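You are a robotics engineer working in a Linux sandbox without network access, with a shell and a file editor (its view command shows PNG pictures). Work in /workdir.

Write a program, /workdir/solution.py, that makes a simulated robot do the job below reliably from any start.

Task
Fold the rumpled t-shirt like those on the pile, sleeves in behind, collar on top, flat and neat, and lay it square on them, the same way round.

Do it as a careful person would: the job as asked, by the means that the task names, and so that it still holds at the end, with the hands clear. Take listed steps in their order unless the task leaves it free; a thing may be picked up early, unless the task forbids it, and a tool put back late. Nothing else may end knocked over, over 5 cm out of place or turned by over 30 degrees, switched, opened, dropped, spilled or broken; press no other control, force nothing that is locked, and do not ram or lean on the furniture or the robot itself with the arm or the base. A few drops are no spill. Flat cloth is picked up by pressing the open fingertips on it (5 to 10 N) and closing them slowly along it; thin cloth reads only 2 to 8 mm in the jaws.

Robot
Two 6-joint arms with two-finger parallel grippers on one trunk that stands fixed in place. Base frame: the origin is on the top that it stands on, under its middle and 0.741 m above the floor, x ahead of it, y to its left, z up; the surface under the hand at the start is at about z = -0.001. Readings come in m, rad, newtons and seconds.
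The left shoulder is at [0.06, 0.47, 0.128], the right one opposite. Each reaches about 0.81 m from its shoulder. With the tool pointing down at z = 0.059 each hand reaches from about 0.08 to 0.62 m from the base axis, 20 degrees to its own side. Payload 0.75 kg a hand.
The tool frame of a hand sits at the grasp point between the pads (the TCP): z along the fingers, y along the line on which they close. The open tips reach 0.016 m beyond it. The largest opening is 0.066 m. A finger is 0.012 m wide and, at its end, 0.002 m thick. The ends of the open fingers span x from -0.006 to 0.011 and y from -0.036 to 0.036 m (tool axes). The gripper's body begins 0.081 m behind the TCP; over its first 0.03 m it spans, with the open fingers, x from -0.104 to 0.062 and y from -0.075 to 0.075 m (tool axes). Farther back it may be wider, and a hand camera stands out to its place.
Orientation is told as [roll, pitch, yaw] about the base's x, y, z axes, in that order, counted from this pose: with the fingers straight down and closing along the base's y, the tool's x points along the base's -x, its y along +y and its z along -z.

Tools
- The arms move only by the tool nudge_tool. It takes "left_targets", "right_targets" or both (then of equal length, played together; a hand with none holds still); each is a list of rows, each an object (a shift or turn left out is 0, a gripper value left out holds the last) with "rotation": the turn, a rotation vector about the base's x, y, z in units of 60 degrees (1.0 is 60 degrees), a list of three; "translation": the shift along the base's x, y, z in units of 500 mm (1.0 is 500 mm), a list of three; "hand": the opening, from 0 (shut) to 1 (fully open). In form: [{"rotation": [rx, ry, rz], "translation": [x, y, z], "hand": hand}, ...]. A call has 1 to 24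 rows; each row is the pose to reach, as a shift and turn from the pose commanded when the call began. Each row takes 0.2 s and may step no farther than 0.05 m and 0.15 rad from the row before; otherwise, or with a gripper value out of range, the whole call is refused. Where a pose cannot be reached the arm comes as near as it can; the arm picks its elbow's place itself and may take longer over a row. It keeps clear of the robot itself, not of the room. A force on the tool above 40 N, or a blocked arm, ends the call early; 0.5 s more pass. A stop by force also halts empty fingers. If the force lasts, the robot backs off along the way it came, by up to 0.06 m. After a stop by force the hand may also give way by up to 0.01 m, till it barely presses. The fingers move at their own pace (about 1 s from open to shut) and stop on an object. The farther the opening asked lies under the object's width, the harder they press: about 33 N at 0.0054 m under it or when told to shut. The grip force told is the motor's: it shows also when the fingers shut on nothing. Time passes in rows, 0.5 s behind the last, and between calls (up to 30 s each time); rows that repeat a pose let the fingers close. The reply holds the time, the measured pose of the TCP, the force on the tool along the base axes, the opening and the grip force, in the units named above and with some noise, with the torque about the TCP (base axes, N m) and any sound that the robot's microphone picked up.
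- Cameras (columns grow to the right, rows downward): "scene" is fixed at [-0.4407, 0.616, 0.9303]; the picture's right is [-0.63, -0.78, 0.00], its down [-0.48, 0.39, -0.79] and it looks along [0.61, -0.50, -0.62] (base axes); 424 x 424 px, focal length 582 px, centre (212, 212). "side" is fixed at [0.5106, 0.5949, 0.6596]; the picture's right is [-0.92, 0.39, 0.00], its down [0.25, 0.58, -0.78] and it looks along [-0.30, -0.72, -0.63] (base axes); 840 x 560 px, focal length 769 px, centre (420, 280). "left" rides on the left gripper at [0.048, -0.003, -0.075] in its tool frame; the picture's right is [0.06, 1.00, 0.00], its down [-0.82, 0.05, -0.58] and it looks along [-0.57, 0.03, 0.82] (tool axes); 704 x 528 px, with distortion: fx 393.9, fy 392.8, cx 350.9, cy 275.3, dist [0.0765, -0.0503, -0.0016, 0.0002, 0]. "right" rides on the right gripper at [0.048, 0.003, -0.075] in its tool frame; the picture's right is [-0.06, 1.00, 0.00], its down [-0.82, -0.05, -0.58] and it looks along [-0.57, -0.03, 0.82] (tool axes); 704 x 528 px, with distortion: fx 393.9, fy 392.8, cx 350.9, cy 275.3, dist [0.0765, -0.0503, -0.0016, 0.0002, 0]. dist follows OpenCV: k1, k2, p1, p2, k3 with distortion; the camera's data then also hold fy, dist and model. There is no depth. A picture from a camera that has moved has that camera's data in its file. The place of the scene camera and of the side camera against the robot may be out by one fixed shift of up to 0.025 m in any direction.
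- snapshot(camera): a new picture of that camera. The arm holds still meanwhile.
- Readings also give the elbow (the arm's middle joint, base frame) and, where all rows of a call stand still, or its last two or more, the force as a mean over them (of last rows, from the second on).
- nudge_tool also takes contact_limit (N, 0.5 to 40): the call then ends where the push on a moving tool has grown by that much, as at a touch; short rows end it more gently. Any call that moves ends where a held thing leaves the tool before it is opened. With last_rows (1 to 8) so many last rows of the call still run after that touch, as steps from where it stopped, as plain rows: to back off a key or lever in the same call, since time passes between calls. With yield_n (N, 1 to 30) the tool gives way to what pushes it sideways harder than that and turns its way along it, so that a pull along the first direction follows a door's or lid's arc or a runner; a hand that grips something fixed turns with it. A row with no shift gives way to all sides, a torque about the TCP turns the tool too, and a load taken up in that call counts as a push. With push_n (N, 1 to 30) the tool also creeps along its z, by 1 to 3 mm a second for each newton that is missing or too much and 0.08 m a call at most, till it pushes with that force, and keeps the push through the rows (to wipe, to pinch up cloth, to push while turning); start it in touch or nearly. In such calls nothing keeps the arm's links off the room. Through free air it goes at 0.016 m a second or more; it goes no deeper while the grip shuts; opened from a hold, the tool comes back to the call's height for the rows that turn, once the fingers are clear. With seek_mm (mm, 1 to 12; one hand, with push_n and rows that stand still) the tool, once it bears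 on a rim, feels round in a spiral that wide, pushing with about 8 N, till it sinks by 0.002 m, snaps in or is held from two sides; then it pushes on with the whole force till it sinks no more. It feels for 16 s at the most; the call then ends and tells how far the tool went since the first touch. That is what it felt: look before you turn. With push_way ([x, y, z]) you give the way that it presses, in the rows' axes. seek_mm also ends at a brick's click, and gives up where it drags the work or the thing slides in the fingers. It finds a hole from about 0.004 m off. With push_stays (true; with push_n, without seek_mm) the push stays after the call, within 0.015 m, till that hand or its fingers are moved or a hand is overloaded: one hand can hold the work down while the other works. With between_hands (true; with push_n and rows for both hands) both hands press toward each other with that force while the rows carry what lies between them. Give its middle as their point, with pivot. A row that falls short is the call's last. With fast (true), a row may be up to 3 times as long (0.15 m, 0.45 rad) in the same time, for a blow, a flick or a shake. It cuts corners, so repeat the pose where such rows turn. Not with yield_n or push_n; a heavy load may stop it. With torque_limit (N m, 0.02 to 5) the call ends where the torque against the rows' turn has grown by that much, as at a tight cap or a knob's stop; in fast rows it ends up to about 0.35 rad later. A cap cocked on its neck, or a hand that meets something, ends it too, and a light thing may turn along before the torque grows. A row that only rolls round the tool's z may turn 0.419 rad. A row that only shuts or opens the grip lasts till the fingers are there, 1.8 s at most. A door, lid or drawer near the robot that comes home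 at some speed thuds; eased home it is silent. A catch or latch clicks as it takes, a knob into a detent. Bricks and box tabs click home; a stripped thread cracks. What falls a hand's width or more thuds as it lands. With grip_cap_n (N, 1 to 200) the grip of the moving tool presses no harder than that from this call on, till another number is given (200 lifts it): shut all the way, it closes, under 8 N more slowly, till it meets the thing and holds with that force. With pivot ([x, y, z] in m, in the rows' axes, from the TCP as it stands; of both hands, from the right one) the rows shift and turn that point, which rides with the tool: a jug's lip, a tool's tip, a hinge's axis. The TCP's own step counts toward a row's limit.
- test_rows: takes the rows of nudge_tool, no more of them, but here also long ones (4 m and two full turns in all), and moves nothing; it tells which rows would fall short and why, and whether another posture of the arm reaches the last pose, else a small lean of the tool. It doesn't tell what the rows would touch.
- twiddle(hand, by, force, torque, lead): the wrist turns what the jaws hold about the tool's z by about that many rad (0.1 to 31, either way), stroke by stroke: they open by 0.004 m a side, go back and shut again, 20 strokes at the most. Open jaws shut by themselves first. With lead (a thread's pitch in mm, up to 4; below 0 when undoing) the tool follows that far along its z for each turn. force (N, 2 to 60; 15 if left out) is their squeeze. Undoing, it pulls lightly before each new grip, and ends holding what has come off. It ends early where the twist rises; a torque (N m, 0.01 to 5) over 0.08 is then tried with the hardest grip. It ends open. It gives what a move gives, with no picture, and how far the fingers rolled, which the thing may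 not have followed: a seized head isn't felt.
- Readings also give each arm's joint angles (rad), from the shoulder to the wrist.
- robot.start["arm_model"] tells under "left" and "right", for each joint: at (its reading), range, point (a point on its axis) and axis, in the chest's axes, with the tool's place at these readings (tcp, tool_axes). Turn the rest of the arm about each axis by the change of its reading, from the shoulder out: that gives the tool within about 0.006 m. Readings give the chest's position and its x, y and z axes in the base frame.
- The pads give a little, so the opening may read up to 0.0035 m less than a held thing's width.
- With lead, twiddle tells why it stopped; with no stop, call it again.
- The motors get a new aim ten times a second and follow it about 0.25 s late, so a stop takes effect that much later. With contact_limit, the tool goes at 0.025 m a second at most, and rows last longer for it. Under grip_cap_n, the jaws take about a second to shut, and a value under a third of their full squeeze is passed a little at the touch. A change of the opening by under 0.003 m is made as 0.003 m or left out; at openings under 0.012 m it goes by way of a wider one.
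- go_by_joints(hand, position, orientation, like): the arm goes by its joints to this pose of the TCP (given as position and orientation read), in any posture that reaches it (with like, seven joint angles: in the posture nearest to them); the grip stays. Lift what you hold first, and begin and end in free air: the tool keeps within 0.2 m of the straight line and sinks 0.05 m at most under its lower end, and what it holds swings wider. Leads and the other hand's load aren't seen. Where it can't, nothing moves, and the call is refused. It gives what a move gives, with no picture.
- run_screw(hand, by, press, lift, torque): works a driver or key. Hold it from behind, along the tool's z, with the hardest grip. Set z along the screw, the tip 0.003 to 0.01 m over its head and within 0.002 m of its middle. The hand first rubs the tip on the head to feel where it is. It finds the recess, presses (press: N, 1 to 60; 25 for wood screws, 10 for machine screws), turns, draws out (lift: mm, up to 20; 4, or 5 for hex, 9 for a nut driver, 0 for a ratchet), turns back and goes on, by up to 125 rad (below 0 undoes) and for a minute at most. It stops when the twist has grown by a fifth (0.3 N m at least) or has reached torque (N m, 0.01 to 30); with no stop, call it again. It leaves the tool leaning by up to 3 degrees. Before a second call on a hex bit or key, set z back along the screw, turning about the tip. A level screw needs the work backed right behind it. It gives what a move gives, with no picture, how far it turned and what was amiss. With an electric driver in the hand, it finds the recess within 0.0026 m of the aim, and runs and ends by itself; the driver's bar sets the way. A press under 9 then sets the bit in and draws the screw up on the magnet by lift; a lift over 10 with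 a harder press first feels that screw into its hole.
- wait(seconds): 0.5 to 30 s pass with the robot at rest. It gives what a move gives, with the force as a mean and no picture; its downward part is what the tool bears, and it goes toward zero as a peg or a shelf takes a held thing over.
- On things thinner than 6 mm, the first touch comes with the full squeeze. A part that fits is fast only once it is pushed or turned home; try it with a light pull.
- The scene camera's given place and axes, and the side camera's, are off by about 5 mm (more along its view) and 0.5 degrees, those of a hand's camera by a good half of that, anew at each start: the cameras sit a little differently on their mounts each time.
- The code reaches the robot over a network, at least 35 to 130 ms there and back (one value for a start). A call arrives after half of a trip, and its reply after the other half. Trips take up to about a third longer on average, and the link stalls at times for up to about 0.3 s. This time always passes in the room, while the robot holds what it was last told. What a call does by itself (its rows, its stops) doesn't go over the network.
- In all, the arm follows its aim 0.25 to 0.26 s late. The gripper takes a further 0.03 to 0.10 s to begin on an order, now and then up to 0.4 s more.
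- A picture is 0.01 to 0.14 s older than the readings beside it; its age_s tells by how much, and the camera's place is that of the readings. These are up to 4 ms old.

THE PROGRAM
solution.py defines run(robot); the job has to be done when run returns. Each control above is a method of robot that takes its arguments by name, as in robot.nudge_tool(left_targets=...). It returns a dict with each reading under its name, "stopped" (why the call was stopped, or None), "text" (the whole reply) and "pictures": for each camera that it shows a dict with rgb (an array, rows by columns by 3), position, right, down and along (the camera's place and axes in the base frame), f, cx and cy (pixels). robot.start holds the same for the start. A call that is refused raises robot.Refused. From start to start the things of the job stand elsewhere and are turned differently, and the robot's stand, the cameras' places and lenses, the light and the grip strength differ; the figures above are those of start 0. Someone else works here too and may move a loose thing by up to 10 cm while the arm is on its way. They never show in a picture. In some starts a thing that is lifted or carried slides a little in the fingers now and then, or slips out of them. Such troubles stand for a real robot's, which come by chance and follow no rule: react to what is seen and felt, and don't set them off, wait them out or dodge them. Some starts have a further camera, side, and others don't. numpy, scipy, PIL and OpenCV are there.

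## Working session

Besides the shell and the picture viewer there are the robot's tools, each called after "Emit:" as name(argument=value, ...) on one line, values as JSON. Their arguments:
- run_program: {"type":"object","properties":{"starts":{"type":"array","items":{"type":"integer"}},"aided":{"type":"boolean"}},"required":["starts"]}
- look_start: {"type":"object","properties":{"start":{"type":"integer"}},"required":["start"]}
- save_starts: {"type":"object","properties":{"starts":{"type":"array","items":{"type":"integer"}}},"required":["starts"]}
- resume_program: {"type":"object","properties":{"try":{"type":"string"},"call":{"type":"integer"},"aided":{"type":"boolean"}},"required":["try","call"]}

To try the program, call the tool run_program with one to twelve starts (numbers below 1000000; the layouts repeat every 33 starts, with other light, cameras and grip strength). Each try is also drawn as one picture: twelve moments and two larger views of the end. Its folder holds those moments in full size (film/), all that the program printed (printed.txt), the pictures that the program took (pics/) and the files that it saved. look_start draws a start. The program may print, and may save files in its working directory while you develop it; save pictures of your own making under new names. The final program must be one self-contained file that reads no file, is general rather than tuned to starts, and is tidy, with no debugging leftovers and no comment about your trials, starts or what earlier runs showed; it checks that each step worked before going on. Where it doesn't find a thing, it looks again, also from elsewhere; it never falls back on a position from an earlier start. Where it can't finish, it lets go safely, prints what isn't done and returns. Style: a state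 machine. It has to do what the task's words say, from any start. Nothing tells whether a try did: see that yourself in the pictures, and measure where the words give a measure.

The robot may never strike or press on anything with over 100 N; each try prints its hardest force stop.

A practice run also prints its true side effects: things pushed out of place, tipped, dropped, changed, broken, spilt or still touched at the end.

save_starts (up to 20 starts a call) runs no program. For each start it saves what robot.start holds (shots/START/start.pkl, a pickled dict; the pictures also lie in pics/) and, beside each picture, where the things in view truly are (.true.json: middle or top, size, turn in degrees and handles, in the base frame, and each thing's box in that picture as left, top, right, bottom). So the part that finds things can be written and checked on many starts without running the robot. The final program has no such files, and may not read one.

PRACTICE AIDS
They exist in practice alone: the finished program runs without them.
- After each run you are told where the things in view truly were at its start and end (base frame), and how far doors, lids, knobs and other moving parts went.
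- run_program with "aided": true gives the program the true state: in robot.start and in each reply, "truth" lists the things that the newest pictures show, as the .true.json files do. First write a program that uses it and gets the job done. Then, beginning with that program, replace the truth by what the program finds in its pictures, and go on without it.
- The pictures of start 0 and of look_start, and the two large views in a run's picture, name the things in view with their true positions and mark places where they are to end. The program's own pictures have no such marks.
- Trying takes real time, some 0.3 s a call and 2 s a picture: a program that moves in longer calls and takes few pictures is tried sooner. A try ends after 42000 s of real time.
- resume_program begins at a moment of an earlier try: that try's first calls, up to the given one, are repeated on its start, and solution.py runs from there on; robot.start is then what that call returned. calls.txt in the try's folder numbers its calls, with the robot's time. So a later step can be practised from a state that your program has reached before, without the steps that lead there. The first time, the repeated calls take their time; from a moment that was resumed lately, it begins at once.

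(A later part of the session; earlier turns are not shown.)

```bash
cd /workdir && cat src/d_hands.py src/e_look.py src/dev.py
```

```text
# ---------------------------------------------------------------- pinching and carrying

HOVER = 0.075
NEARLY_TOUCHING = 0.008
PRESS = 5
THINNEST_GRIP = 0.0008
TWISTS = np.array([0, 0.5, -0.5, 1.0, -1.0])
# The hand may lean from the attitude asked for: a lattice of further splay and tilt.
LEANS = 0.2 * np.array([[i + j / 2, j * 0.866] for i in range(-12, 13) for j in range(-12, 13)])
LEANS = np.array(sorted(LEANS[norm(LEANS) < 1.9], key=norm))
NEXT_LEANS = norm(LEANS[:, None] - LEANS).argsort(1)[:, :7]
PINCH_LEANS = (LEANS[:, 1] == 0) & (norm(LEANS) < 0.85)


class Hold:
    """A pinch and the way that it is carried.

    `track` has rows of the fingertips' x, y and height over the table, of their turn about the vertical,
    of their tilt, which swings them towards the heading `inward`, and of their splay, which swings them to the
    right of it. Its first row is the pinch. The fingers close along `inward`, or twisted from it by up to
    `slack`. `stiffness` tells how much their attitude matters on the way."""

    def __init__(self, inward, track, opening=0.03, slack=1.0, stiffness=0.02):
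        self.inward, self.opening, self.slack, self.stiffness = inward, opening, slack, stiffness
        self.track = np.pad(np.asarray(track, float), ((0, 0), (0, 6 - len(track[0]))))


def crowding(gap):
    return (np.maximum(0.025 - gap, 0) / 0.02) ** 2


def postures(arm, tips, axes, room):
    """For fingertips and tool axes: the joints, the arm's spheres, and the strain, infinite where impossible."""
    q, reached = arm.solve(tips - axes @ [0.0025, 0, TIP] + 0.0085 * abs(axes[..., 2, :1]) * UP, axes)
    reached &= norm(tips[..., :2]) > POST_FOOT + 0.015
    spheres, strain = np.zeros(reached.shape + (len(ARM_RADII), 3), np.float32), np.full(reached.shape, np.inf)
    spheres[reached] = arm.spheres(q[reached])
    gap = room.gap_to(spheres[reached])
    stretched = (np.maximum([0.78, 0.4] - q[reached][:, [2, 4]], 0) / 0.25) ** 2
    strain[reached] = np.where(gap > 0, crowding(gap) + stretched.sum(1), np.inf)
    return q, spheres, strain


class Reach:
    """One arm's way of doing a hold, with the hand twisted and rolled by given angles."""

    def __init__(self, arm, hold, twist, roll, room):
        self.arm, self.hold, self.room = arm, hold, room
        track = np.vstack([hold.track[:1], hold.track])
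        track[:2, 2] += [HOVER, NEARLY_TOUCHING + hold.opening / 2 * abs(np.sin(track[0, 4]))]
        track[:, 2] += PLATE_HEIGHT * (room.off_plates(track[:, :2]) < 0.015)
        self.tips = track[:, :3] + room.table * UP
        self.angles, self.twist, self.roll = track[:, 3:] + [hold.inward, 0, 0], twist, roll
        self.weights = np.r_[0, 2.0, np.full(len(track) - 3, hold.stiffness), 1.0]
        self.base_cost = 0.5 * abs(twist)
        strain = self.lattice(slice(2), PINCH_LEANS)[2].max(0) + self.weights[1] * norm(LEANS[PINCH_LEANS]) ** 2
        self.pinch_cost = self.base_cost + strain.min()
        self.choices = None

    def postures(self, tips, angles, leans):
        turn, tilt, splay = np.moveaxis(angles, -1, 0)
        axes = tool_axes(turn, tilt + leans[..., 1]) @ rot_z(-self.twist) @ rot_x(splay + leans[..., 0])
        return postures(self.arm, tips, axes @ rot_z(self.roll), self.room)

    def lattice(self, rows, leans):
        return self.postures(self.tips[rows, None], self.angles[rows, None], LEANS[leans])

    def route(self, other=None):
        """Choose a lean for each row, clear of the other arm's spheres if given. Returns the cost."""
        self.choices = self.choices or self.lattice(slice(None), slice(None))
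        q, spheres, strain = self.choices
        cost = 0.3 * strain + self.weights[:, None] * norm(LEANS) ** 2
        if other is not None:
            rows, leans = np.nonzero(np.isfinite(cost))
            cost[rows, leans] += 0.3 * crowding(gap_between(spheres[rows, leans], other[rows]) - 0.005)
        total, steps = np.where(PINCH_LEANS, cost[0] + cost[1] + 0.7 * strain[1], np.inf), []
        for row in range(2, len(cost)):
            jump = abs(q[row, :, None] - q[row - 1, NEXT_LEANS]).max(-1)
            options = total[NEXT_LEANS] + np.where(jump < 1.0, 0.3 * jump ** 2, np.inf)
            steps.append(NEXT_LEANS[np.arange(len(LEANS)), options.argmin(1)])
            total = options.min(1) + cost[row]
        self.cost = self.base_cost + total.min()
        picks = [total.argmin()]
        for step in steps[::-1]:
            picks.insert(0, step[picks[0]])
        rough = LEANS[picks[:1] + picks]
        for width in (2.0, 1.0, 0.1):
            leans = ndimage.gaussian_filter1d(rough, width, axis=0, mode="nearest")
            leans[:2] = rough[:2]
            self.joints, self.spheres, smooth = self.postures(self.tips, self.angles, leans)
            if smooth.max() < strain[np.arange(1, len(cost)), picks].max() + 0.4:
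                break
        return self.cost


def reaches(arm, hold, room):
    """An arm's ways of doing a hold, the best first."""
    ways = [Reach(arm, hold, twist, roll, room) for twist in TWISTS * hold.slack for roll in (np.pi / 2, -np.pi / 2)]
    return sorted((reach for reach in ways if reach.pinch_cost < np.inf), key=lambda reach: reach.pinch_cost)


def best_route(ways, other=None):
    best = None
    for reach in ways:
        if best is not None and reach.pinch_cost + 0.5 * (best.cost - best.pinch_cost) > best.cost + 0.01:
            break
        if reach.route(other) < (np.inf if best is None else best.cost):
            best = reach
    return best


class Hands(Mover):
    """Pinches cloth and carries it along planned tracks."""

    def plan(self, holds):
        """Reaches for a hold of one arm or of each, or None if there are none."""
        ways = [reaches(arm, hold, self.room) for arm, hold in holds.items()]
        if not all(ways):
            return None
        if len(ways) == 1:
            reach = best_route(ways[0])
            return reach and [reach]
        ways.sort(key=lambda found: -found[0].pinch_cost)
        last = best_route(ways[0])
        for turn in (1, 0, 1, 0):
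            reach = last and best_route(ways[turn], last.spheres)
            if reach and gap_between(reach.spheres, last.spheres).min() > (0.012 if turn else 0.002):
                return [reach, last]
            last = reach
        return None

    def hover(self, plan):
        self.rest([arm for arm in self.arms if arm not in [reach.arm for reach in plan]])
        self.travel({r.arm: r.joints[0] for r in plan}, hand=plan[0].hold.opening / FULL_OPENING)

    def pinch(self, plan):
        """Press the fingertips on the cloth and shut them. Tells whether every hand has cloth."""
        arms = [reach.arm for reach in plan]
        self.play({r.arm: [(r.joints[0] + f * (r.joints[1] - r.joints[0]), r.arm.hand) for f in (0.45, 0.75, 0.9, 1)]
                   for r in plan})
        self.play({r.arm: [(r.joints[1], r.arm.hand)] * 7 for r in plan}, push_n=PRESS, push_way=[0, 0, -1])
        DEV.shots(self, arms)  #DEV
        self.play({arm: [(arm.joints, 0.0)] for arm in arms})
        DEV.log('pinch', [self.opening(arm) for arm in arms])  #DEV
        return self.holding(arms)

    def holding(self, arms):
        return all(self.opening(arm) > THINNEST_GRIP for arm in arms)

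    def carry(self, plan):
        """Follow the tracks. Tells whether the cloth is still held at their end."""
        arrived = self.play({r.arm: [(q, 0.0) for q in r.joints[2:]] for r in plan})
        return arrived and self.holding([r.arm for r in plan])

    def let_go(self, arms, opening=0.02):
        hand = opening / FULL_OPENING
        paths = {}
        for arm in arms:
            place, axes = arm.pose
            paths[arm] = [(arm.joints, hand)]
            for back, rise in ((0.02, 0.0), (0.04, 0.005), (0.05, 0.04)):
                q = arm.inverse(place + rise * UP - back * axes[:, 2], axes)
                clear = q is not None and self.room.clearance(arm, q) > -0.005
                paths[arm].append((q if clear else paths[arm][-1][0], hand))
        self.play(paths)


def effort(plan):
    return np.inf if plan is None else sum(reach.cost for reach in plan)


def spaced(corners, step=0.04):
    """Rows along a polyline of tracks' states."""
    corners = np.asarray(corners, float)
    rows = [corners[0]]
    for a, b in zip(corners, corners[1:]):
        count = int(np.ceil(max(norm((b - a)[..., :3]).max() / step, norm((b - a)[..., 3:]).max() / 0.14, 0.1)))
        rows += [a + k / count * (b - a) for k in range(1, count + 1)]
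    return np.array(rows)


# ---------------------------------------------------------------- looking

# Camera place, spot faced and heading of the picture's top, for the left arm; mirrored for the right.
OVERVIEW = (((0.25, 0.25, 0.50), (0.22, 0.20), -2.1), ((0.12, 0.20, 0.48), (0.00, 0.20), -2.27),
            ((0.33, 0.17, 0.48), (0.40, 0.15), -1.57), ((0.27, 0.25, 0.47), (0.40, 0.22), -0.17))
WORK_AREA = ((-0.45, -0.7), (0.8, 0.7))
EYE_HEIGHT = 0.44


class Eyes(Hands):
    """Takes and joins the hand cameras' pictures."""

    def overview(self):
        views = []
        for eye, spot, top in OVERVIEW:
            self.travel({arm: eye_joints(arm, np.multiply(eye, [1, arm.side, 1]), at(spot, 0) * [1, arm.side, 1],
                                         top * arm.side) for arm in self.arms})
            views += [self.snapshot(arm) for arm in self.arms]
        self.rest(self.arms)
        return views

    def views_of(self, arm, wishes):
        """Pictures for rows of (spot, camera height, turn of the picture)."""
        self.rest([self.other(arm)])
        views = []
        for xy, height, turn in wishes:
            q = self.vantage(arm, xy, height, turn * arm.side)
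            if q is not None:
                self.travel({arm: q})
                views.append(self.snapshot(arm))
        return views

    def views_over(self, spots, axis, height):
        """Pictures from above some spots, each by the nearer arm, with their free middle along the heading `axis`."""
        views = []
        for arm in self.arms:
            wishes = [(xy, height, wrap(2 * (axis - arm.bearing(xy)) + arm.side) / 2 * arm.side - 0.5)
                      for xy in spots if (xy[1] > 0) == (arm is self.left)]
            if wishes:
                views += self.views_of(arm, wishes)
        return views

    def find_shirt(self):
        """The two ends of the cloth, from pictures of the whole table."""
        self.rest(self.arms)
        return Sight(self.overview(), self.room).ends()

    def look(self, ends, height):
        """The shirt as it lies about two spots, with more pictures where a part of it is hidden."""
        axis = heading(ends[1] - ends[0])
        spots = [end + s * 0.06 * across(way(axis)) for end, order in zip(ends, (1, -1)) for s in (order, -order)]
        views = self.views_over(spots, axis, EYE_HEIGHT)
        sight = Sight(views, self.room, height)
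        for turn in (1.0, -1.0, 0.5):
            if norm(sight.centre - np.mean(ends, 0)) > 0.07:
                spots = ends = sight.ends()
            elif len(sight.unseen) > 25:
                spots = [sight.unseen[norm(sight.unseen - np.median(sight.unseen, 0)).argmin()]]
            else:
                break
            views += self.views_over(spots, axis + turn, EYE_HEIGHT)
            sight = Sight(views, self.room, height)
        self.rest(self.arms)
        return sight

    def still_lies(self, sight, reach):
        """Whether the cloth under a hovering hand lies as it was seen."""
        spot = reach.hold.track[0, :2]
        grid = Grid(spot - 0.07, spot + 0.07, 0.002)
        now = Mosaic([self.snapshot(reach.arm)], grid, self.room.table + sight.height, self.room.pile)
        before = sight.grid.sample(sight.mosaic.red.astype(np.float32), grid.points()) > 0.5
        changed = grow(now.seen & (now.red != before), -5)
        DEV.hover(now, before, changed)  #DEV
        return changed.sum() * grid.step ** 2 < 4e-4

    def look_at_pile(self):
        pile = self.room.pile
        spots = [Frame(pile.centre, pile.up)(u, v) for u, v in ((0.05, 0.07), (-0.05, 0.07), (-0.05, -0.07), (0.05, -0.07))]
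        views = self.views_over(spots, heading(pile.up), 0.4)
        self.rest(self.arms)
        return views

    def map_room(self, views):
        mosaic = Mosaic(views, Grid(*WORK_AREA, 0.004), self.room.table)
        edges = find_edges(mosaic)
        self.room.edges = [(normal, offset) for normal, offset, _ in edges]
        self.room.walls = [(normal, offset) for normal, offset, wall in edges if wall]
        points = mosaic.grid.points()
        return points[grow(mosaic.red, -2) & (self.room.on_table(points) > 0) & (abs(points[..., 1]) < 0.55)]

    def survey(self):
        """Find the table and the pile, and calibrate the arms on what lies there."""
        self.rest(self.arms)
        views = self.overview()
        cloth = self.map_room(views)
        if len(cloth) < 500:
            raise Trouble("no shirts are to be seen")
        middles = cloth[[cloth[:, 1].argmax(), cloth[:, 1].argmin()]]
        for _ in range(10):
            nearest = norm(cloth[:, None] - middles).argmin(1)
            middles = np.array([cloth[nearest == k].mean(0) for k in (0, 1)])
        for arm, (own, far) in zip(self.arms, (middles, middles[::-1])):
            views += self.views_of(arm, [(own, 0.3, -2.0), (far, 0.4, -0.7), (far, 0.36, 1.0),
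                                         (own, 0.4, 0.6), (own, 0.3, 2.0)])
        calibrate(self.arms, views, [])
        touches = []
        for arm in self.arms[::-1]:
            self.rest([self.other(arm)])
            spots = Grid((-0.2, -0.3), (0.4, 0.3), 0.02).points().reshape(-1, 2)
            spots = spots[(abs(norm(spots - arm.shoulder[:2]) - 0.4) < 0.16) & (self.room.free(spots) > 0.04)]
            bare = np.array([norm(cloth[::5] - spot).min() for spot in spots])
            for spot in spots[np.argsort(0.1 * norm(spots - [0.27, 0]) - np.minimum(bare, 0.07))]:
                q = arm.inverse(at(spot, 0.02), tool_axes(arm.bearing(spot)))
                if q is not None and self.room.clearance(arm, q) > 0.03:
                    touches.append((arm, self.touch_table(arm, spot)))
                    break
        self.rest(self.arms)
        self.room.table = calibrate(self.arms, views, touches)[0]
        self.map_room(views)
        self.room.pile = find_pile(views, self.room.table + PILE_HEIGHT)
        return views


import os
os.environ['OPENBLAS_NUM_THREADS'] = '1'
import pickle, time, numpy as np
np.set_printoptions(precision=3, suppress=True, linewidth=200)
class DEV:
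    t0 = time.time(); n = 0; truth = None; k = 0; quiet = False
    @staticmethod
    def log(*a):
        if DEV.quiet: return
        if os.environ.get('OFFLINE'): return print(*a)
        with open('log.txt', 'a') as f: print(f'[{time.time()-DEV.t0:.0f} c{DEV.n}]', *a, file=f)
    @staticmethod
    def call(rig, batch, options):
        r = rig.reply
        extra = [l for l in r['text'].split('\n') if not l.startswith(('left', 'right', 'chest', 'time_s'))]
        with open('moves.txt', 'a') as f:
            print(f'[{time.time()-DEV.t0:.0f} c{DEV.n}] t', r['time_s'], len(next(iter(batch.values()))), options, *[f"| {a.name[0]} {a.commanded[0]} err {np.round(1e3*(np.array(r[a.name+'_position'])-a.commanded[0]))} F {r[a.name+'_wrist_force']} op {a.hand:.2f} {r[a.name+'_opening']} {r[a.name+'_finger_force']}" for a in batch], *extra, file=f)
    @staticmethod
    def save(name, obj):
        if os.environ.get('OFFLINE'): return
        with open(name + '.pkl', 'wb') as f: pickle.dump(obj, f)
    @staticmethod
    def views(views):
        import cv2
        return [({k: (cv2.imencode('.png', v)[1] if k == 'rgb' else v) for k, v in w.picture.items()}, w.arm.name, w.joints, w.arm.offsets, w.arm.mount) for w in views]
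    @staticmethod
    def shots(rig, arms):
        for a in arms: rig.robot.snapshot(camera=a if isinstance(a, str) else a.name)
    @staticmethod
    def hover(now, before, changed):
        import cv2
        t = (now.seen * (2.0 * now.red - 1))[10:-10, 10:-10].astype('f4'); s = cv2.matchTemplate((2.0 * before - 1).astype('f4'), t, cv2.TM_CCORR)
        s -= 6 * np.hypot(*(np.indices(s.shape) - 10)); DEV.log('hover shift mm', 2 * (np.array(np.unravel_index(s.argmax(), s.shape)) - 10), 'changed cm2', changed.sum() * 0.04)
    @staticmethod
    def mark(rig, tag, views=None, **more):
        DEV.k += 1
        st = dict(n=DEV.n, tag=tag, room=rig.room.__dict__ | {'pile': rig.room.pile and rig.room.pile.__dict__}, arms=[a.__dict__ for a in rig.arms], reply={k: v for k, v in rig.reply.items() if k != 'pictures'}, truth=DEV.truth, views=views and DEV.views(views), **more)
        DEV.save(f'st{DEV.k:02d}', st); DEV.log('MARK', DEV.k, tag, 't', rig.reply['time_s'])
    @staticmethod
    def restore(rig, st):
        rig.room.__dict__.update(st['room']); p = Packet.__new__(Packet); p.__dict__.update(st['room']['pile']); rig.room.pile = p
        for a, d in zip(rig.arms, st['arms']): a.__dict__.update(d)
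        rig.reply = st['reply']; DEV.truth = st['truth']; DEV.n = st['n']
        import cv2
        return [View(dict(p, rgb=cv2.imdecode(p['rgb'], 1)), rig.arms[n == 'right'], q) for p, n, q, _, _ in st['views'] or []]
    @staticmethod
    def resume(rig):
        import glob
        if not rig.robot.start['time_s']: return None, None
        for f in sorted(glob.glob('/workdir/runs/*_start' + os.getcwd().split('_start')[-1].split('_')[0] + '/st*.pkl'))[::-1]:
            st = pickle.load(open(f, 'rb'))
            if abs(st['reply']['time_s'] - rig.robot.start['time_s']) < 0.15:
                DEV.k = int(f[-6:-4]); V = DEV.restore(rig, st); DEV.log('resumed', f); return V, st
        raise RuntimeError('no state at %s' % rig.robot.start['time_s'])
    stop_at = None; max_moves = 14
    @staticmethod
    def job(j): return dict(memory=dict(j.memory.__dict__), height=j.sight.height, **{k: getattr(j, k) for k in ('moves', 'hangs', 'misses')})
    @staticmethod
    def adopt(j, V, st):
        d = dict(st['job']); j.memory.__dict__.update(d.pop('memory')); h = d.pop('height'); j.__dict__.update(d); j.rate_sites()
        if st['tag'] == 'end': return j.check_pile
        j.sight = Sight(V, j.room, h); return j.judge
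    @staticmethod
    def first_state(j):
        V, st = DEV.resume(j)
        return st and DEV.adopt(j, V, st)
    @staticmethod
    def enough(j): return j.moves > DEV.max_moves
    @staticmethod
    def plan(plan, cost):
        DEV.log('plan', round(cost, 2), plan and [(r.arm.name, round(float(r.cost), 2), r.hold.track[0, :2], r.hold.track[-1, :2], len(r.joints)) for r in plan])
        if os.environ.get('OFFLINE') and plan: DEV.last = plan; raise StopAsyncIteration
        if plan: DEV.save(f'plan{DEV.k:02d}', [(r.arm.name, r.hold.inward, r.hold.track, r.joints) for r in plan])
    class Spy:
        def __init__(s, robot):
            s._r = robot; s.start = robot.start; s.Refused = robot.Refused; s._see(robot.start)
        def _see(s, r):
            for t in r.get('truth') or []:
                if t['name'] == 'red t-shirt': DEV.truth = t
        def __getattr__(s, k):
            def f(**kw):
                r = getattr(s._r, k)(**kw); DEV.n += 1; s._see(r); return r
            return f
    @staticmethod
    def guard(f):
        def g(robot):
            try: f(DEV.Spy(robot))
            except Exception:
                import traceback; DEV.log('CRASH', traceback.format_exc()); print('CRASH')
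        return g
```

```bash
cd /workdir && cat src/f_shirt.py src/g_place.py src/h_tracks.py
```

```text
# ---------------------------------------------------------------- the shirt

# Half the outline of the flat shirt: across from its middle line, and up from the hem.
HEM, ARMPIT, CUFF, SLEEVE, SHOULDER, NECK, COLLAR = HALF_OUTLINE = np.array(
    [(0.157, 0), (0.161, 0.252), (0.192, 0.25), (0.232, 0.32), (0.135, 0.384), (0.06, 0.416), (0.05, 0.428)])
OUTLINE = np.vstack([HALF_OUTLINE, HALF_OUTLINE[::-1] * [-1, 1]])
# The print on its front: the lettering, then the number above it.
PRINT = np.array([(-0.05, 0.24), (-0.05, 0.21), (0.05, 0.21), (0.05, 0.24), (0.02, 0.245), (0.02, 0.33), (-0.02, 0.33), (-0.02, 0.245)])
WAIST = 0.2
SPAN = 0.444
DIAGONAL = 0.5
PACKET_WIDTH, PACKET_LENGTH = 0.185, 0.225


class Corner:
    """A convex corner of an outline: its tip, the way into the cloth, and its angle in degrees."""

    def __init__(self, tip, inward, angle):
        self.tip, self.inward, self.angle = tip, inward, angle

    @property
    def grip(self):
        return self.tip + np.interp(self.angle, [60, 130], [0.013, 0.008]) * self.inward


class Sight:
    """The shirt's silhouette from above."""

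    def __init__(self, views, room, height=0.005, on_pile=False):
        self.views, self.height = views, height
        grid = Grid(*WORK_AREA, 0.006)
        for step in (0.002, None):
            self.grid, points = grid, grid.points()
            self.mosaic = mosaic = Mosaic(views, grid, room.table + height, None if on_pile else room.pile)
            red = mosaic.red & (room.on_table(points) > -0.03) & (abs(points[..., 1]) < 0.66)
            found = blobs(grow(grow(red, 0.007 / grid.step), -0.007 / grid.step))
            if not found or found[0].sum() * grid.step ** 2 < 0.002:
                raise Trouble("the shirt is not to be seen")
            self.mask = ndimage.binary_fill_holes(found[0])
            grid = step and Grid(points[self.mask].min(0) - 0.07, points[self.mask].max(0) + 0.07, step)
        green, blue = (cv2.GaussianBlur(mosaic.colour[..., k], (0, 0), 1.0) for k in (1, 2))
        whitish = ~mosaic.red & (green > 0.55) & grow(grow(self.mask, 14), -15)
        self.printed = whitish & (blue > np.where(grow(self.mask, -2), 1.0, 1.025) * green)
        self.mask = ndimage.binary_fill_holes(grow(grow(self.mask | self.printed, 3), -3))
        low = self.mask & (mosaic.red_in_all | grow(self.printed, 8))
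        low = ndimage.binary_fill_holes(grow(grow(low, 4), -4)) | grow(self.mask, -14)
        self.mask = blobs(grow(grow(self.mask & low, -1), 1))[0]
        self.unseen = points[grow(self.mask, 7) & ~mosaic.seen & (room.free(points) > 0.025)
                             & (room.pile.outside(points) > 0.045)]
        self.cloth = points[self.mask]
        self.area, self.centre = len(self.cloth) * self.grid.step ** 2, self.cloth.mean(0)
        self.outline = outline_of(self.mask, self.grid)
        self.corners = [c for c in self.find_corners() if room.on_table(c.tip) > 0.012
                        and room.pile.outside(c.tip) > 0.025 and mosaic.seen[norm(points - c.tip) < 0.008].all()]

    def ends(self):
        """The middles of the cloth's two halves along its length."""
        spread, axes = np.linalg.eigh(np.cov(self.cloth.T))
        return [self.centre + s * np.sqrt(spread[1]) * axes[:, 1] for s in (1, -1)]

    def find_corners(self):
        angles = 0
        for radius in (0.02, 0.04):
            window = disc(radius / self.grid.step).astype(np.float32)
            share = cv2.filter2D(self.mask.astype(np.float32), -1, window / window.sum())
            angles += 180 * self.grid.sample(share, self.outline)
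        corners = []
        for k in np.argsort(angles):
            peak = angles[k] <= angles[norm(self.outline - self.outline[k]) < 0.022].min()
            if peak and angles[k] < 160 and all(norm(c.tip - self.outline[k]) > 0.022 for c in corners):
                corners.append(self.corner_at(self.outline[k], angles[k]))
        return corners

    def corner_at(self, tip, angle=90):
        return Corner(tip, unit(self.cloth[norm(self.cloth - tip) < 0.035].mean(0) - tip), angle)

    def corner_near(self, place, radius):
        near = [c for c in self.corners if norm(c.tip - place) < radius]
        return min(near, key=lambda c: norm(c.tip - place) + 0.0003 * c.angle, default=None)

    def flap_bend(self, corner):
        """How crooked the edge from a corner to the next is, if they are as far apart as a sleeve is long."""
        line = np.roll(self.outline, -norm(self.outline - corner.tip).argmin(), 0) - corner.tip
        bends = [0.02]
        for other in self.corners:
            edge = other.tip - corner.tip
            end = norm(line - edge).argmin()
            if 0.07 < norm(edge) < 0.105 and end < len(line) / 2 and other.angle < 145:
                # The corners of a short flap read blunt, as the rest of the cloth lies close behind them.
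                bends.append(abs(line[:end] @ across(unit(edge))).max()
                             + 0.0003 * sum(max(120 - c.angle, 0) for c in (corner, other)))
        return min(bends)

    def farthest(self, direction, near, radius):
        """The outline's farthest point in a direction, within a circle; None if it has none there."""
        points = self.outline[norm(self.outline - near) < radius]
        return points[(points @ direction).argmax()] if len(points) else None


class Match:
    """The place of a flat shirt that best explains a silhouette with parts folded away."""

    STEP = 0.004

    def __init__(self, sight):
        grid = Grid(sight.centre - 0.5, sight.centre + 0.5, self.STEP)
        mask, printed = (sight.grid.sample(layer.astype(np.float32), grid.points()) for layer in (sight.mask, sight.printed))
        window = Grid((-0.36, -0.36), (0.36, 0.36), self.STEP)

        def attempt(angle):
            frame = Frame(-0.21 * way(angle), way(angle))
            inside, depth = window.polygon(frame(*OUTLINE.T)), 0
            for sign, region in ((1, inside), (-1, ~inside)):
                depth += sign * self.STEP * cv2.distanceTransform(region.astype(np.uint8), cv2.DIST_L2, 3)
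            worth = np.interp(depth, [-0.03, -0.012, 0, 0.012, 0.04], [0, 0.5, 3.0, 3.0, 2.0]).astype(np.float32)
            lettering = grow(window.polygon(frame(*PRINT.T)), 2).astype(np.float32)
            score = (cv2.matchTemplate(mask, worth, cv2.TM_CCORR) - 2 * mask.sum()
                     + 6 * (cv2.matchTemplate(printed, lettering, cv2.TM_CCORR) - 0.7 * printed.sum()))
            best = np.unravel_index(score.argmax(), score.shape)
            return score.max() * self.STEP ** 2, Frame(frame.origin + grid.place(best) - window.high, frame.up)

        tries = [attempt(angle) for angle in np.radians(np.arange(0, 360, 6))]
        rough = heading(max(tries, key=lambda t: t[0])[1].up)
        self.score, self.frame = max((attempt(rough + d) for d in np.radians(np.arange(-4, 5))), key=lambda t: t[0])
        self.lead = self.score - max(score for score, frame in tries if frame.up @ self.frame.up < 0.85)
        model = grid.polygon(self.frame(*OUTLINE.T))
        self.cover, self.spill = mask[model].mean(), mask[~grow(model, 3)].sum() / mask.sum()
        self.face_up = printed[grow(grid.polygon(self.frame(*PRINT[:4].T)), 2)].sum() * self.STEP ** 2 > 2e-4
        self.sleeves = [self.sleeve(sight, s) for s in (1, -1)]
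        self.waist = [self.waist_grip(sight, s) for s in (1, -1)]

    def sleeve(self, sight, side):
        """A sleeve's tip if it lies open, else None."""
        place, outward = self.frame(*SLEEVE * (side, 1)), unit(self.frame(side, 0.3) - self.frame.origin)
        tip = sight.farthest(outward, place, 0.055)
        return sight.corner_at(tip) if tip is not None and abs((tip - place) @ outward) < 0.03 else None

    def waist_grip(self, sight, side):
        """Where to pinch the waist if the side's edge runs straight there, else None."""
        u, v = self.frame.local(sight.outline).T
        edge = (abs(v - WAIST + 0.005) < 0.03) & (abs(side * u - ARMPIT[0]) < 0.014)
        if edge.any() and np.ptp(v[edge]) > 0.05:
            return self.frame(np.median(u[edge]) - side * 0.012, WAIST)
        return None


class Folded:
    """The shirt doubled over its waist: the frame stands on the middle of that fold and points to the collar."""

    def __init__(self, sight, roughly_up):
        self.sight, line = sight, sight.outline

        def edge(up):
            return line[line @ up < np.percentile(line @ up, 3) + 0.005]

        up = max(way(heading(roughly_up) + np.radians(np.arange(-40, 41))), key=lambda up: np.ptp(edge(up) @ across(up)))
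        frame = Frame(edge(up).mean(0), up)
        for _ in range(2):
            u, v = frame.local(line).T
            beside = u[(v > 0.015) & (v < 0.035)]
            ends = np.array([np.median(beside[s * (beside - beside.mean()) >= 0]) for s in (1, -1)])
            along = (v < 0.025) & (abs(u - ends.mean()) < 0.45 * np.ptp(ends))
            slope, offset = np.polyfit(u[along] - ends.mean(), v[along], 1)
            frame = Frame(frame(ends.mean(), offset), unit(frame.up - slope * across(frame.up)))
        self.frame, self.width = frame, np.ptp(ends)
        self.u, self.v = frame.local(line).T
        self.length = np.percentile(self.v, 98)

    def length_at(self, u):
        near = abs(self.u - u) < 0.008
        return self.v[near].max() if near.any() else 0.0

    def edge_at(self, side, v):
        near = abs(self.v - v) < 0.008
        return (side * self.u[near]).max() if near.any() else 0.0

    def sleeve(self, side):
        """The outermost corner on one side."""
        return self.sight.corner_at(self.sight.outline[np.argmax(side * self.u - 0.15 * abs(self.v - 0.15))])


# ---------------------------------------------------------------- where to work

MAP_HEIGHTS = (0.01, 0.15, 0.3, 0.45, 0.55)
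HOPELESS = 12.0


class ReachMap:
    """How hard it is for an arm to bring its fingertips to each place."""

    def __init__(self, arm, room):
        self.grid = Grid(*WORK_AREA, 0.02)
        tips = np.array([at(self.grid.points(), room.table + z) for z in MAP_HEIGHTS]).reshape(-1, 3)
        facing = rot_z(arm.bearing(tips))
        weight = np.where(tips[:, 2] < 0.1, 1.5, 0.1)
        cost = np.full(len(tips), HOPELESS)
        hopeful = (norm(tips - arm.shoulder) < FULL_REACH + HAND + TIP) & (norm((tips - arm.shoulder)[:, :2]) > 0.15)
        for lean in 1.3 * LEANS[norm(LEANS) < 1.4]:
            for yaw in (0.0, np.pi / 2, -np.pi / 2):
                k = np.flatnonzero(hopeful & (cost > weight * norm(lean) ** 2 + 0.03))
                attitude = rot(at(lean, 0)) @ tool_axes(yaw)
                k = k[norm(tips[k] - (HAND + TIP) * facing[k] @ attitude[:, 2] - arm.shoulder) < FULL_REACH]
                strain = postures(arm, tips[k], facing[k] @ attitude, room)[2]
                cost[k] = np.minimum(cost[k], strain + weight[k] * norm(lean) ** 2)
        self.cost = cost.reshape((-1,) + self.grid.shape)

    def __call__(self, xy, height=0.0):
        return self.grid.sample(self.cost[abs(np.subtract(MAP_HEIGHTS, height)).argmin()], xy)


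def shortfall(gap, wanted, scale):
    return (np.maximum(wanted - gap, 0) / scale) ** 2


class Sites:
    """Rates places to lay the shirt. A site's origin is where the hands let go; the cloth trails along its `up`.

    `side` is 1 where the left hand works on the left as seen along `up`, else -1."""

    def __init__(self, arms, room):
        self.room = room
        self.maps = {arm.side: ReachMap(arm, room) for arm in arms}
        self.grid = Grid(*WORK_AREA, 0.005)
        xy = self.grid.points()
        edge, plate, pile = room.on_table(xy), room.off_plates(xy), room.pile.outside(xy)
        self.beyond = shortfall(edge, 0.02, 0.035)
        self.uneven = (shortfall(pile, 0.035, 0.025) + 0.15 * (plate < 0) + shortfall(room.off_turrets(xy), 0.05, 0.03)
                       + shortfall(norm(xy) - POST_FOOT, 0.025, 0.014) + shortfall(room.free(xy), 0.1, 0.25) * (edge > 0))
        self.cramped = shortfall(edge, 0.035, 0.025) + shortfall(plate, 0.025, 0.025) + shortfall(pile, 0.05, 0.03)
        spots = Grid((-0.3, -0.6), (0.66, 0.6), 0.015).points().reshape(-1, 2)
        spots = spots[room.free(spots) > 0]
        ups = way(np.radians(np.arange(0, 360, 7.5)))
        frames = Frame(np.repeat(spots, len(ups), 0), np.tile(ups, (len(spots), 1)))
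        self.frames = frames[room.free(frames(0, 0.13)) > 0.02]

    def ground(self, outline, frames, overhang=1.0):
        """How badly a shape, given by half its outline, would lie; `overhang` weighs the table's edge."""
        points = [(s * u, v) for u, v in spaced(outline, 0.05) for s in np.linspace(-1, 1, 3 + int(u / 0.03))]
        layer = self.uneven + overhang * self.beyond
        bumps = np.array([self.grid.sample(layer, frames(u, v)) for u, v in points])
        return 0.5 * bumps.max(0) + 3 * bumps.mean(0)

    def pinch(self, xy, hand):
        return self.maps[hand](xy) + self.grid.sample(self.cramped, xy)

    def pinch_two(self, left, right):
        return self.pinch(left, 1) + self.pinch(right, -1) + self.crossing(left, right)

    @staticmethod
    def crossing(left, right):
        """Tells against hands that have changed sides, or have the post in front of them."""
        apart = left - right
        passing = right[..., 0] - right[..., 1] * apart[..., 0] / np.maximum(apart[..., 1], 0.01)
        behind = (left[..., 1] > 0) & (right[..., 1] < 0) & (passing < 0)
        return shortfall(apart[..., 1] + 0.6 * abs(apart[..., 0]), 0.14, 0.08) + HOPELESS * behind

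    def stroke(self, frames, half_width, drop, side):
        cost = 0
        for v, z in ((drop + 0.04, drop + 0.05), (drop / 2, 0.6 * drop), (0, 0)):
            left, right = frames(side * half_width, v), frames(-side * half_width, v)
            cost += self.maps[1](left, z) + self.maps[-1](right, z) + self.crossing(left, right)
        return cost

    def shortlist(self, cost):
        best = np.argsort(cost)[:12000]
        return self.frames[best], cost[best]

    @staticmethod
    def best(frames, cost, count=5):
        """The best sites that differ from each other, with their costs."""
        found = []
        for _ in range(count):
            k = cost.argmin()
            found.append((frames[k], cost[k]))
            alike = norm(frames.origin - frames.origin[k]) + 0.15 * norm(frames.up - frames.up[k]) < 0.04
            cost = np.where(alike, np.inf, cost)
        return found

    @lru_cache(None)
    def for_strip(self, hand, next_hand):
        """Sites for the shirt held by one corner in `hand`, where `next_hand` is to take that corner."""
        frames = self.frames
        cost = sum(self.maps[hand](frames(0, v), z) for v, z in ((0.56, 0.55), (0.3, 0.35), (0, 0)))
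        for u, v in ((0.06, 0.44), (-0.08, 0.46)):
            cost += 0.5 * self.pinch_two(*(frames.origin, frames(u, v))[::next_hand])
        frames, cost = self.shortlist(cost)
        cost += self.ground([(0.02, 0), (0.06, 0.15), (0.1, 0.35), (0.1, 0.48)], frames)
        return self.best(frames, cost + 0.5 * self.ground([(0.06, 0.52), (0.03, 0.56)], frames))

    @lru_cache(None)
    def for_spread(self, side, trailing=None):
        """Sites for the shirt held by two far corners. Its waist is pinched next, or else a `trailing` corner."""
        frames = self.frames
        cost = self.stroke(frames, SPAN / 2, SLEEVE[1], side)
        if trailing is None:
            cost += self.pinch_two(*(frames(s * side * HEM[0], SLEEVE[1] - WAIST) for s in (1, -1)))
        else:
            hand = int(side * np.sign(trailing[0]))
            cost += self.pinch_two(*(frames(*trailing), frames(-hand * side * SPAN / 2, 0))[::hand])
        frames, cost = self.shortlist(cost)
        cost += self.ground([(0.235, -0.005), (0.19, 0.07), (0.16, 0.07), (0.16, 0.17)], frames)
        return self.best(frames, cost + self.ground([(0.16, 0.2), (0.16, 0.33)], frames, overhang=0.03))

    @lru_cache(None)
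    def for_folding(self, side):
        """Sites for the shirt held by its waist, to be folded there."""
        frames = self.frames
        cost = self.stroke(frames, HEM[0], PACKET_LENGTH, side)
        for u, v in ((SPAN / 2, SLEEVE[1] - WAIST), (0.07, 0.015)):
            cost += self.pinch_two(frames(side * u, v), frames(-side * u, v))
        frames, cost = self.shortlist(cost)
        shape = [(0.16, -0.005), (0.16, 0.05), (0.235, 0.115), (0.16, 0.16), (0.16, 0.2), (0.05, 0.225)]
        return self.best(frames, cost + self.ground(shape, frames), 10)


# ---------------------------------------------------------------- the moves

# Laying hanging cloth: the hands' share of their way, and their height as a share of the cloth's length.
LAYING = np.array([(0.0, 1.0), (0.25, 0.87), (0.55, 0.64), (0.8, 0.37), (0.94, 0.14), (1.0, 0.0)])
HEADROOM = 0.06
LOW = 0.022
SETTLING_ROWS = 4


def stroke(drop, drag, tilt):
    """Rows of distance from the site, height and tilt that lay cloth down taut."""
    share, height = LAYING.T
    rows = np.c_[(drop + drag) * (1 - share), LOW + (drop - LOW) * height, tilt * share]
    return np.vstack([[drop + drag + 0.03, drop + HEADROOM, 0]] * SETTLING_ROWS + [rows])


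def swing_of(line):
    """The angle of the line from the right hand to the left one, zero when the hands are side by side."""
    return wrap(heading(line) - np.pi / 2)


def both_tracks(states, splay=0.0, step=0.04):
    """The left and the right hand's track for states of their middle's x, y, height, swing, tilt and width."""
    rows = spaced(states, step)
    middle, (height, swing, tilt, width) = rows[:, :2], rows[:, 2:].T
    return [np.c_[middle + s * width[:, None] / 2 * across(way(swing)), height, swing - swing[0], tilt,
                  np.full(len(rows), s * splay)] for s in (1, -1)]


def clear_of_post(xy, bow):
    """A spot near `xy` from where hanging cloth passes in front of the post."""
    return np.array([max(xy[0], 0.14) + bow, xy[1]])


def hanging(corner, centre, site, bow):
    """Lift the shirt by one corner, and lay it as a strip."""
    turn = wrap(heading(site.up) - heading(corner.inward))
    rows = stroke(DIAGONAL - 0.01, 0.04, 0.5)
    track = [(*corner.grip, 0, 0, 0), (*(0.7 * corner.grip + 0.3 * centre), 0.15, 0, 0),
             (*clear_of_post(centre, bow), rows[0, 1] - 0.01, turn, 0)]
    track += [(*site(0, v), z, turn, tilt) for v, z, tilt in rows]
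    return [Hold(heading(corner.inward), spaced(track))]


def lifting(grips, centre, site, side, width, rows, bow, tilt=0.0):
    """Tracks that lift the shirt by the left and the right hand's grip, and lay it by the rows of a stroke."""
    middle, line = grips.mean(0), grips[0] - grips[1]
    first, last = swing_of(line), swing_of(side * across(site.up))
    above = clear_of_post((middle + centre) / 2, bow)
    states = [(*middle, 0, first, tilt, norm(line)), (*(0.7 * middle + 0.3 * above), 0.13, first, 0, norm(line)),
              (*above, rows[0, 1], 0.7 * first + 0.3 * last, 0, width)]
    return both_tracks(states + [(*site(0, v), z, last, slant, width) for v, z, slant in rows])


def spreading(corners, width, centre, site, side, bow):
    """Stretch the shirt between two corners, and lay it."""
    grips = np.array([corner.grip for corner in corners])
    rows = stroke(np.interp(width, [0.3, 0.42], [0.43, 0.325]), 0.02, 0.3)
    holds = []
    for corner, track, other in zip(corners, lifting(grips, centre, site, side, width, rows, bow), grips[::-1]):
        risen = np.minimum(np.maximum.accumulate(track[:, 2]) / 0.25, 1)
        track[:, 3] += risen * wrap(heading(other - corner.grip) - heading(corner.inward))
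        holds.append(Hold(heading(corner.inward), track))
    return holds


def halving(grips, tilt, site, side, bow):
    """Lift the shirt by both ends of its waist, and lay it doubled, the collar's half below."""
    line = grips[0] - grips[1]
    rows = stroke(PACKET_LENGTH, 0.015, -0.8)
    tracks = lifting(grips, grips.mean(0), site, side, max(norm(line), 0.293), rows, bow, tilt)
    return [Hold(heading(side * across(line)), track, slack=0.4) for track in tracks]


def tugging(fold, side):
    """Draw both sleeves out straight."""
    holds = []
    for s in (side, -side):
        corner, goal = fold.sleeve(s), fold.frame(s * SPAN / 2, SLEEVE[1] - WAIST - 0.012)
        turn = wrap(heading(-s * across(fold.frame.up)) - heading(corner.inward))
        track = [(*(corner.grip + share * (goal - corner.grip)), z, share * turn, share * 0.3)
                 for share, z in ((0, 0), (0.1, 0.015), (0.4, 0.022), (0.7, 0.022), (1, 0.02), (1, 0.012))]
        holds.append(Hold(heading(corner.inward), track, slack=0.6))
    return holds


def side_folding(fold, side, crease, layers):
    """Swing one side over by its sleeve, about the line that is `crease` from the middle."""
    grip, inward = fold.sleeve(side).grip, -side * across(fold.frame.up)
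    radius, low = side * fold.frame.local(grip)[0] - crease, 0.025 + 0.005 * layers
    track = [(*grip, 0, 0, 0)] + [
        (*(grip + share * radius * inward), max(height * radius, low), 0, tilt) for share, height, tilt in
        ((0.28, 0.45, -0.07), (0.7, 0.82, -0.2), (1.2, 0.85, -0.4), (1.7, 0.5, -0.58), (2, 0, -0.65))]
    return [Hold(heading(inward), spaced(track, 0.03), slack=0.4)]


def stacking(start, length, pile, side, tilt, bow):
    """Lift the packet by its folded end, and lay it on the pile with its other face up."""
    goal = Frame(pile.centre - length / 2 * pile.up, pile.up)
    first, last = swing_of(side * across(start.up)), swing_of(-side * across(goal.up))
    lift = ((0.017, 0, tilt), (0.05, 0.09, tilt), (0.12, 0.16, tilt / 2), (0.18, 0.2, 0), (0.18, 0.26, 0))
    lay = [(length + 0.02, length + 0.035, 0)] * (SETTLING_ROWS + 3) + [
        (length + 0.01, length + 0.005, -0.1), (length - 0.03, length - 0.015, -0.3), (length - 0.1, 0.155, -0.6),
        (0.06, 0.1, -0.85), (0.035, 0.065, -1.0)]
    states = [(*start(0, v), z, first, slant, 0.11) for v, z, slant in lift]
    states.append((*clear_of_post((start(0, 0.18) + goal(0, length)) / 2, bow), 0.28, (first + last) / 2, 0, 0.11))
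    states += [(*goal(0, v), z, last, slant, 0.11) for v, z, slant in lay]
    return [Hold(heading(start.up), track, opening=0.046, slack=0.0, stiffness=0.3)
            for track in both_tracks(states, side * 0.6, 0.035)]
```

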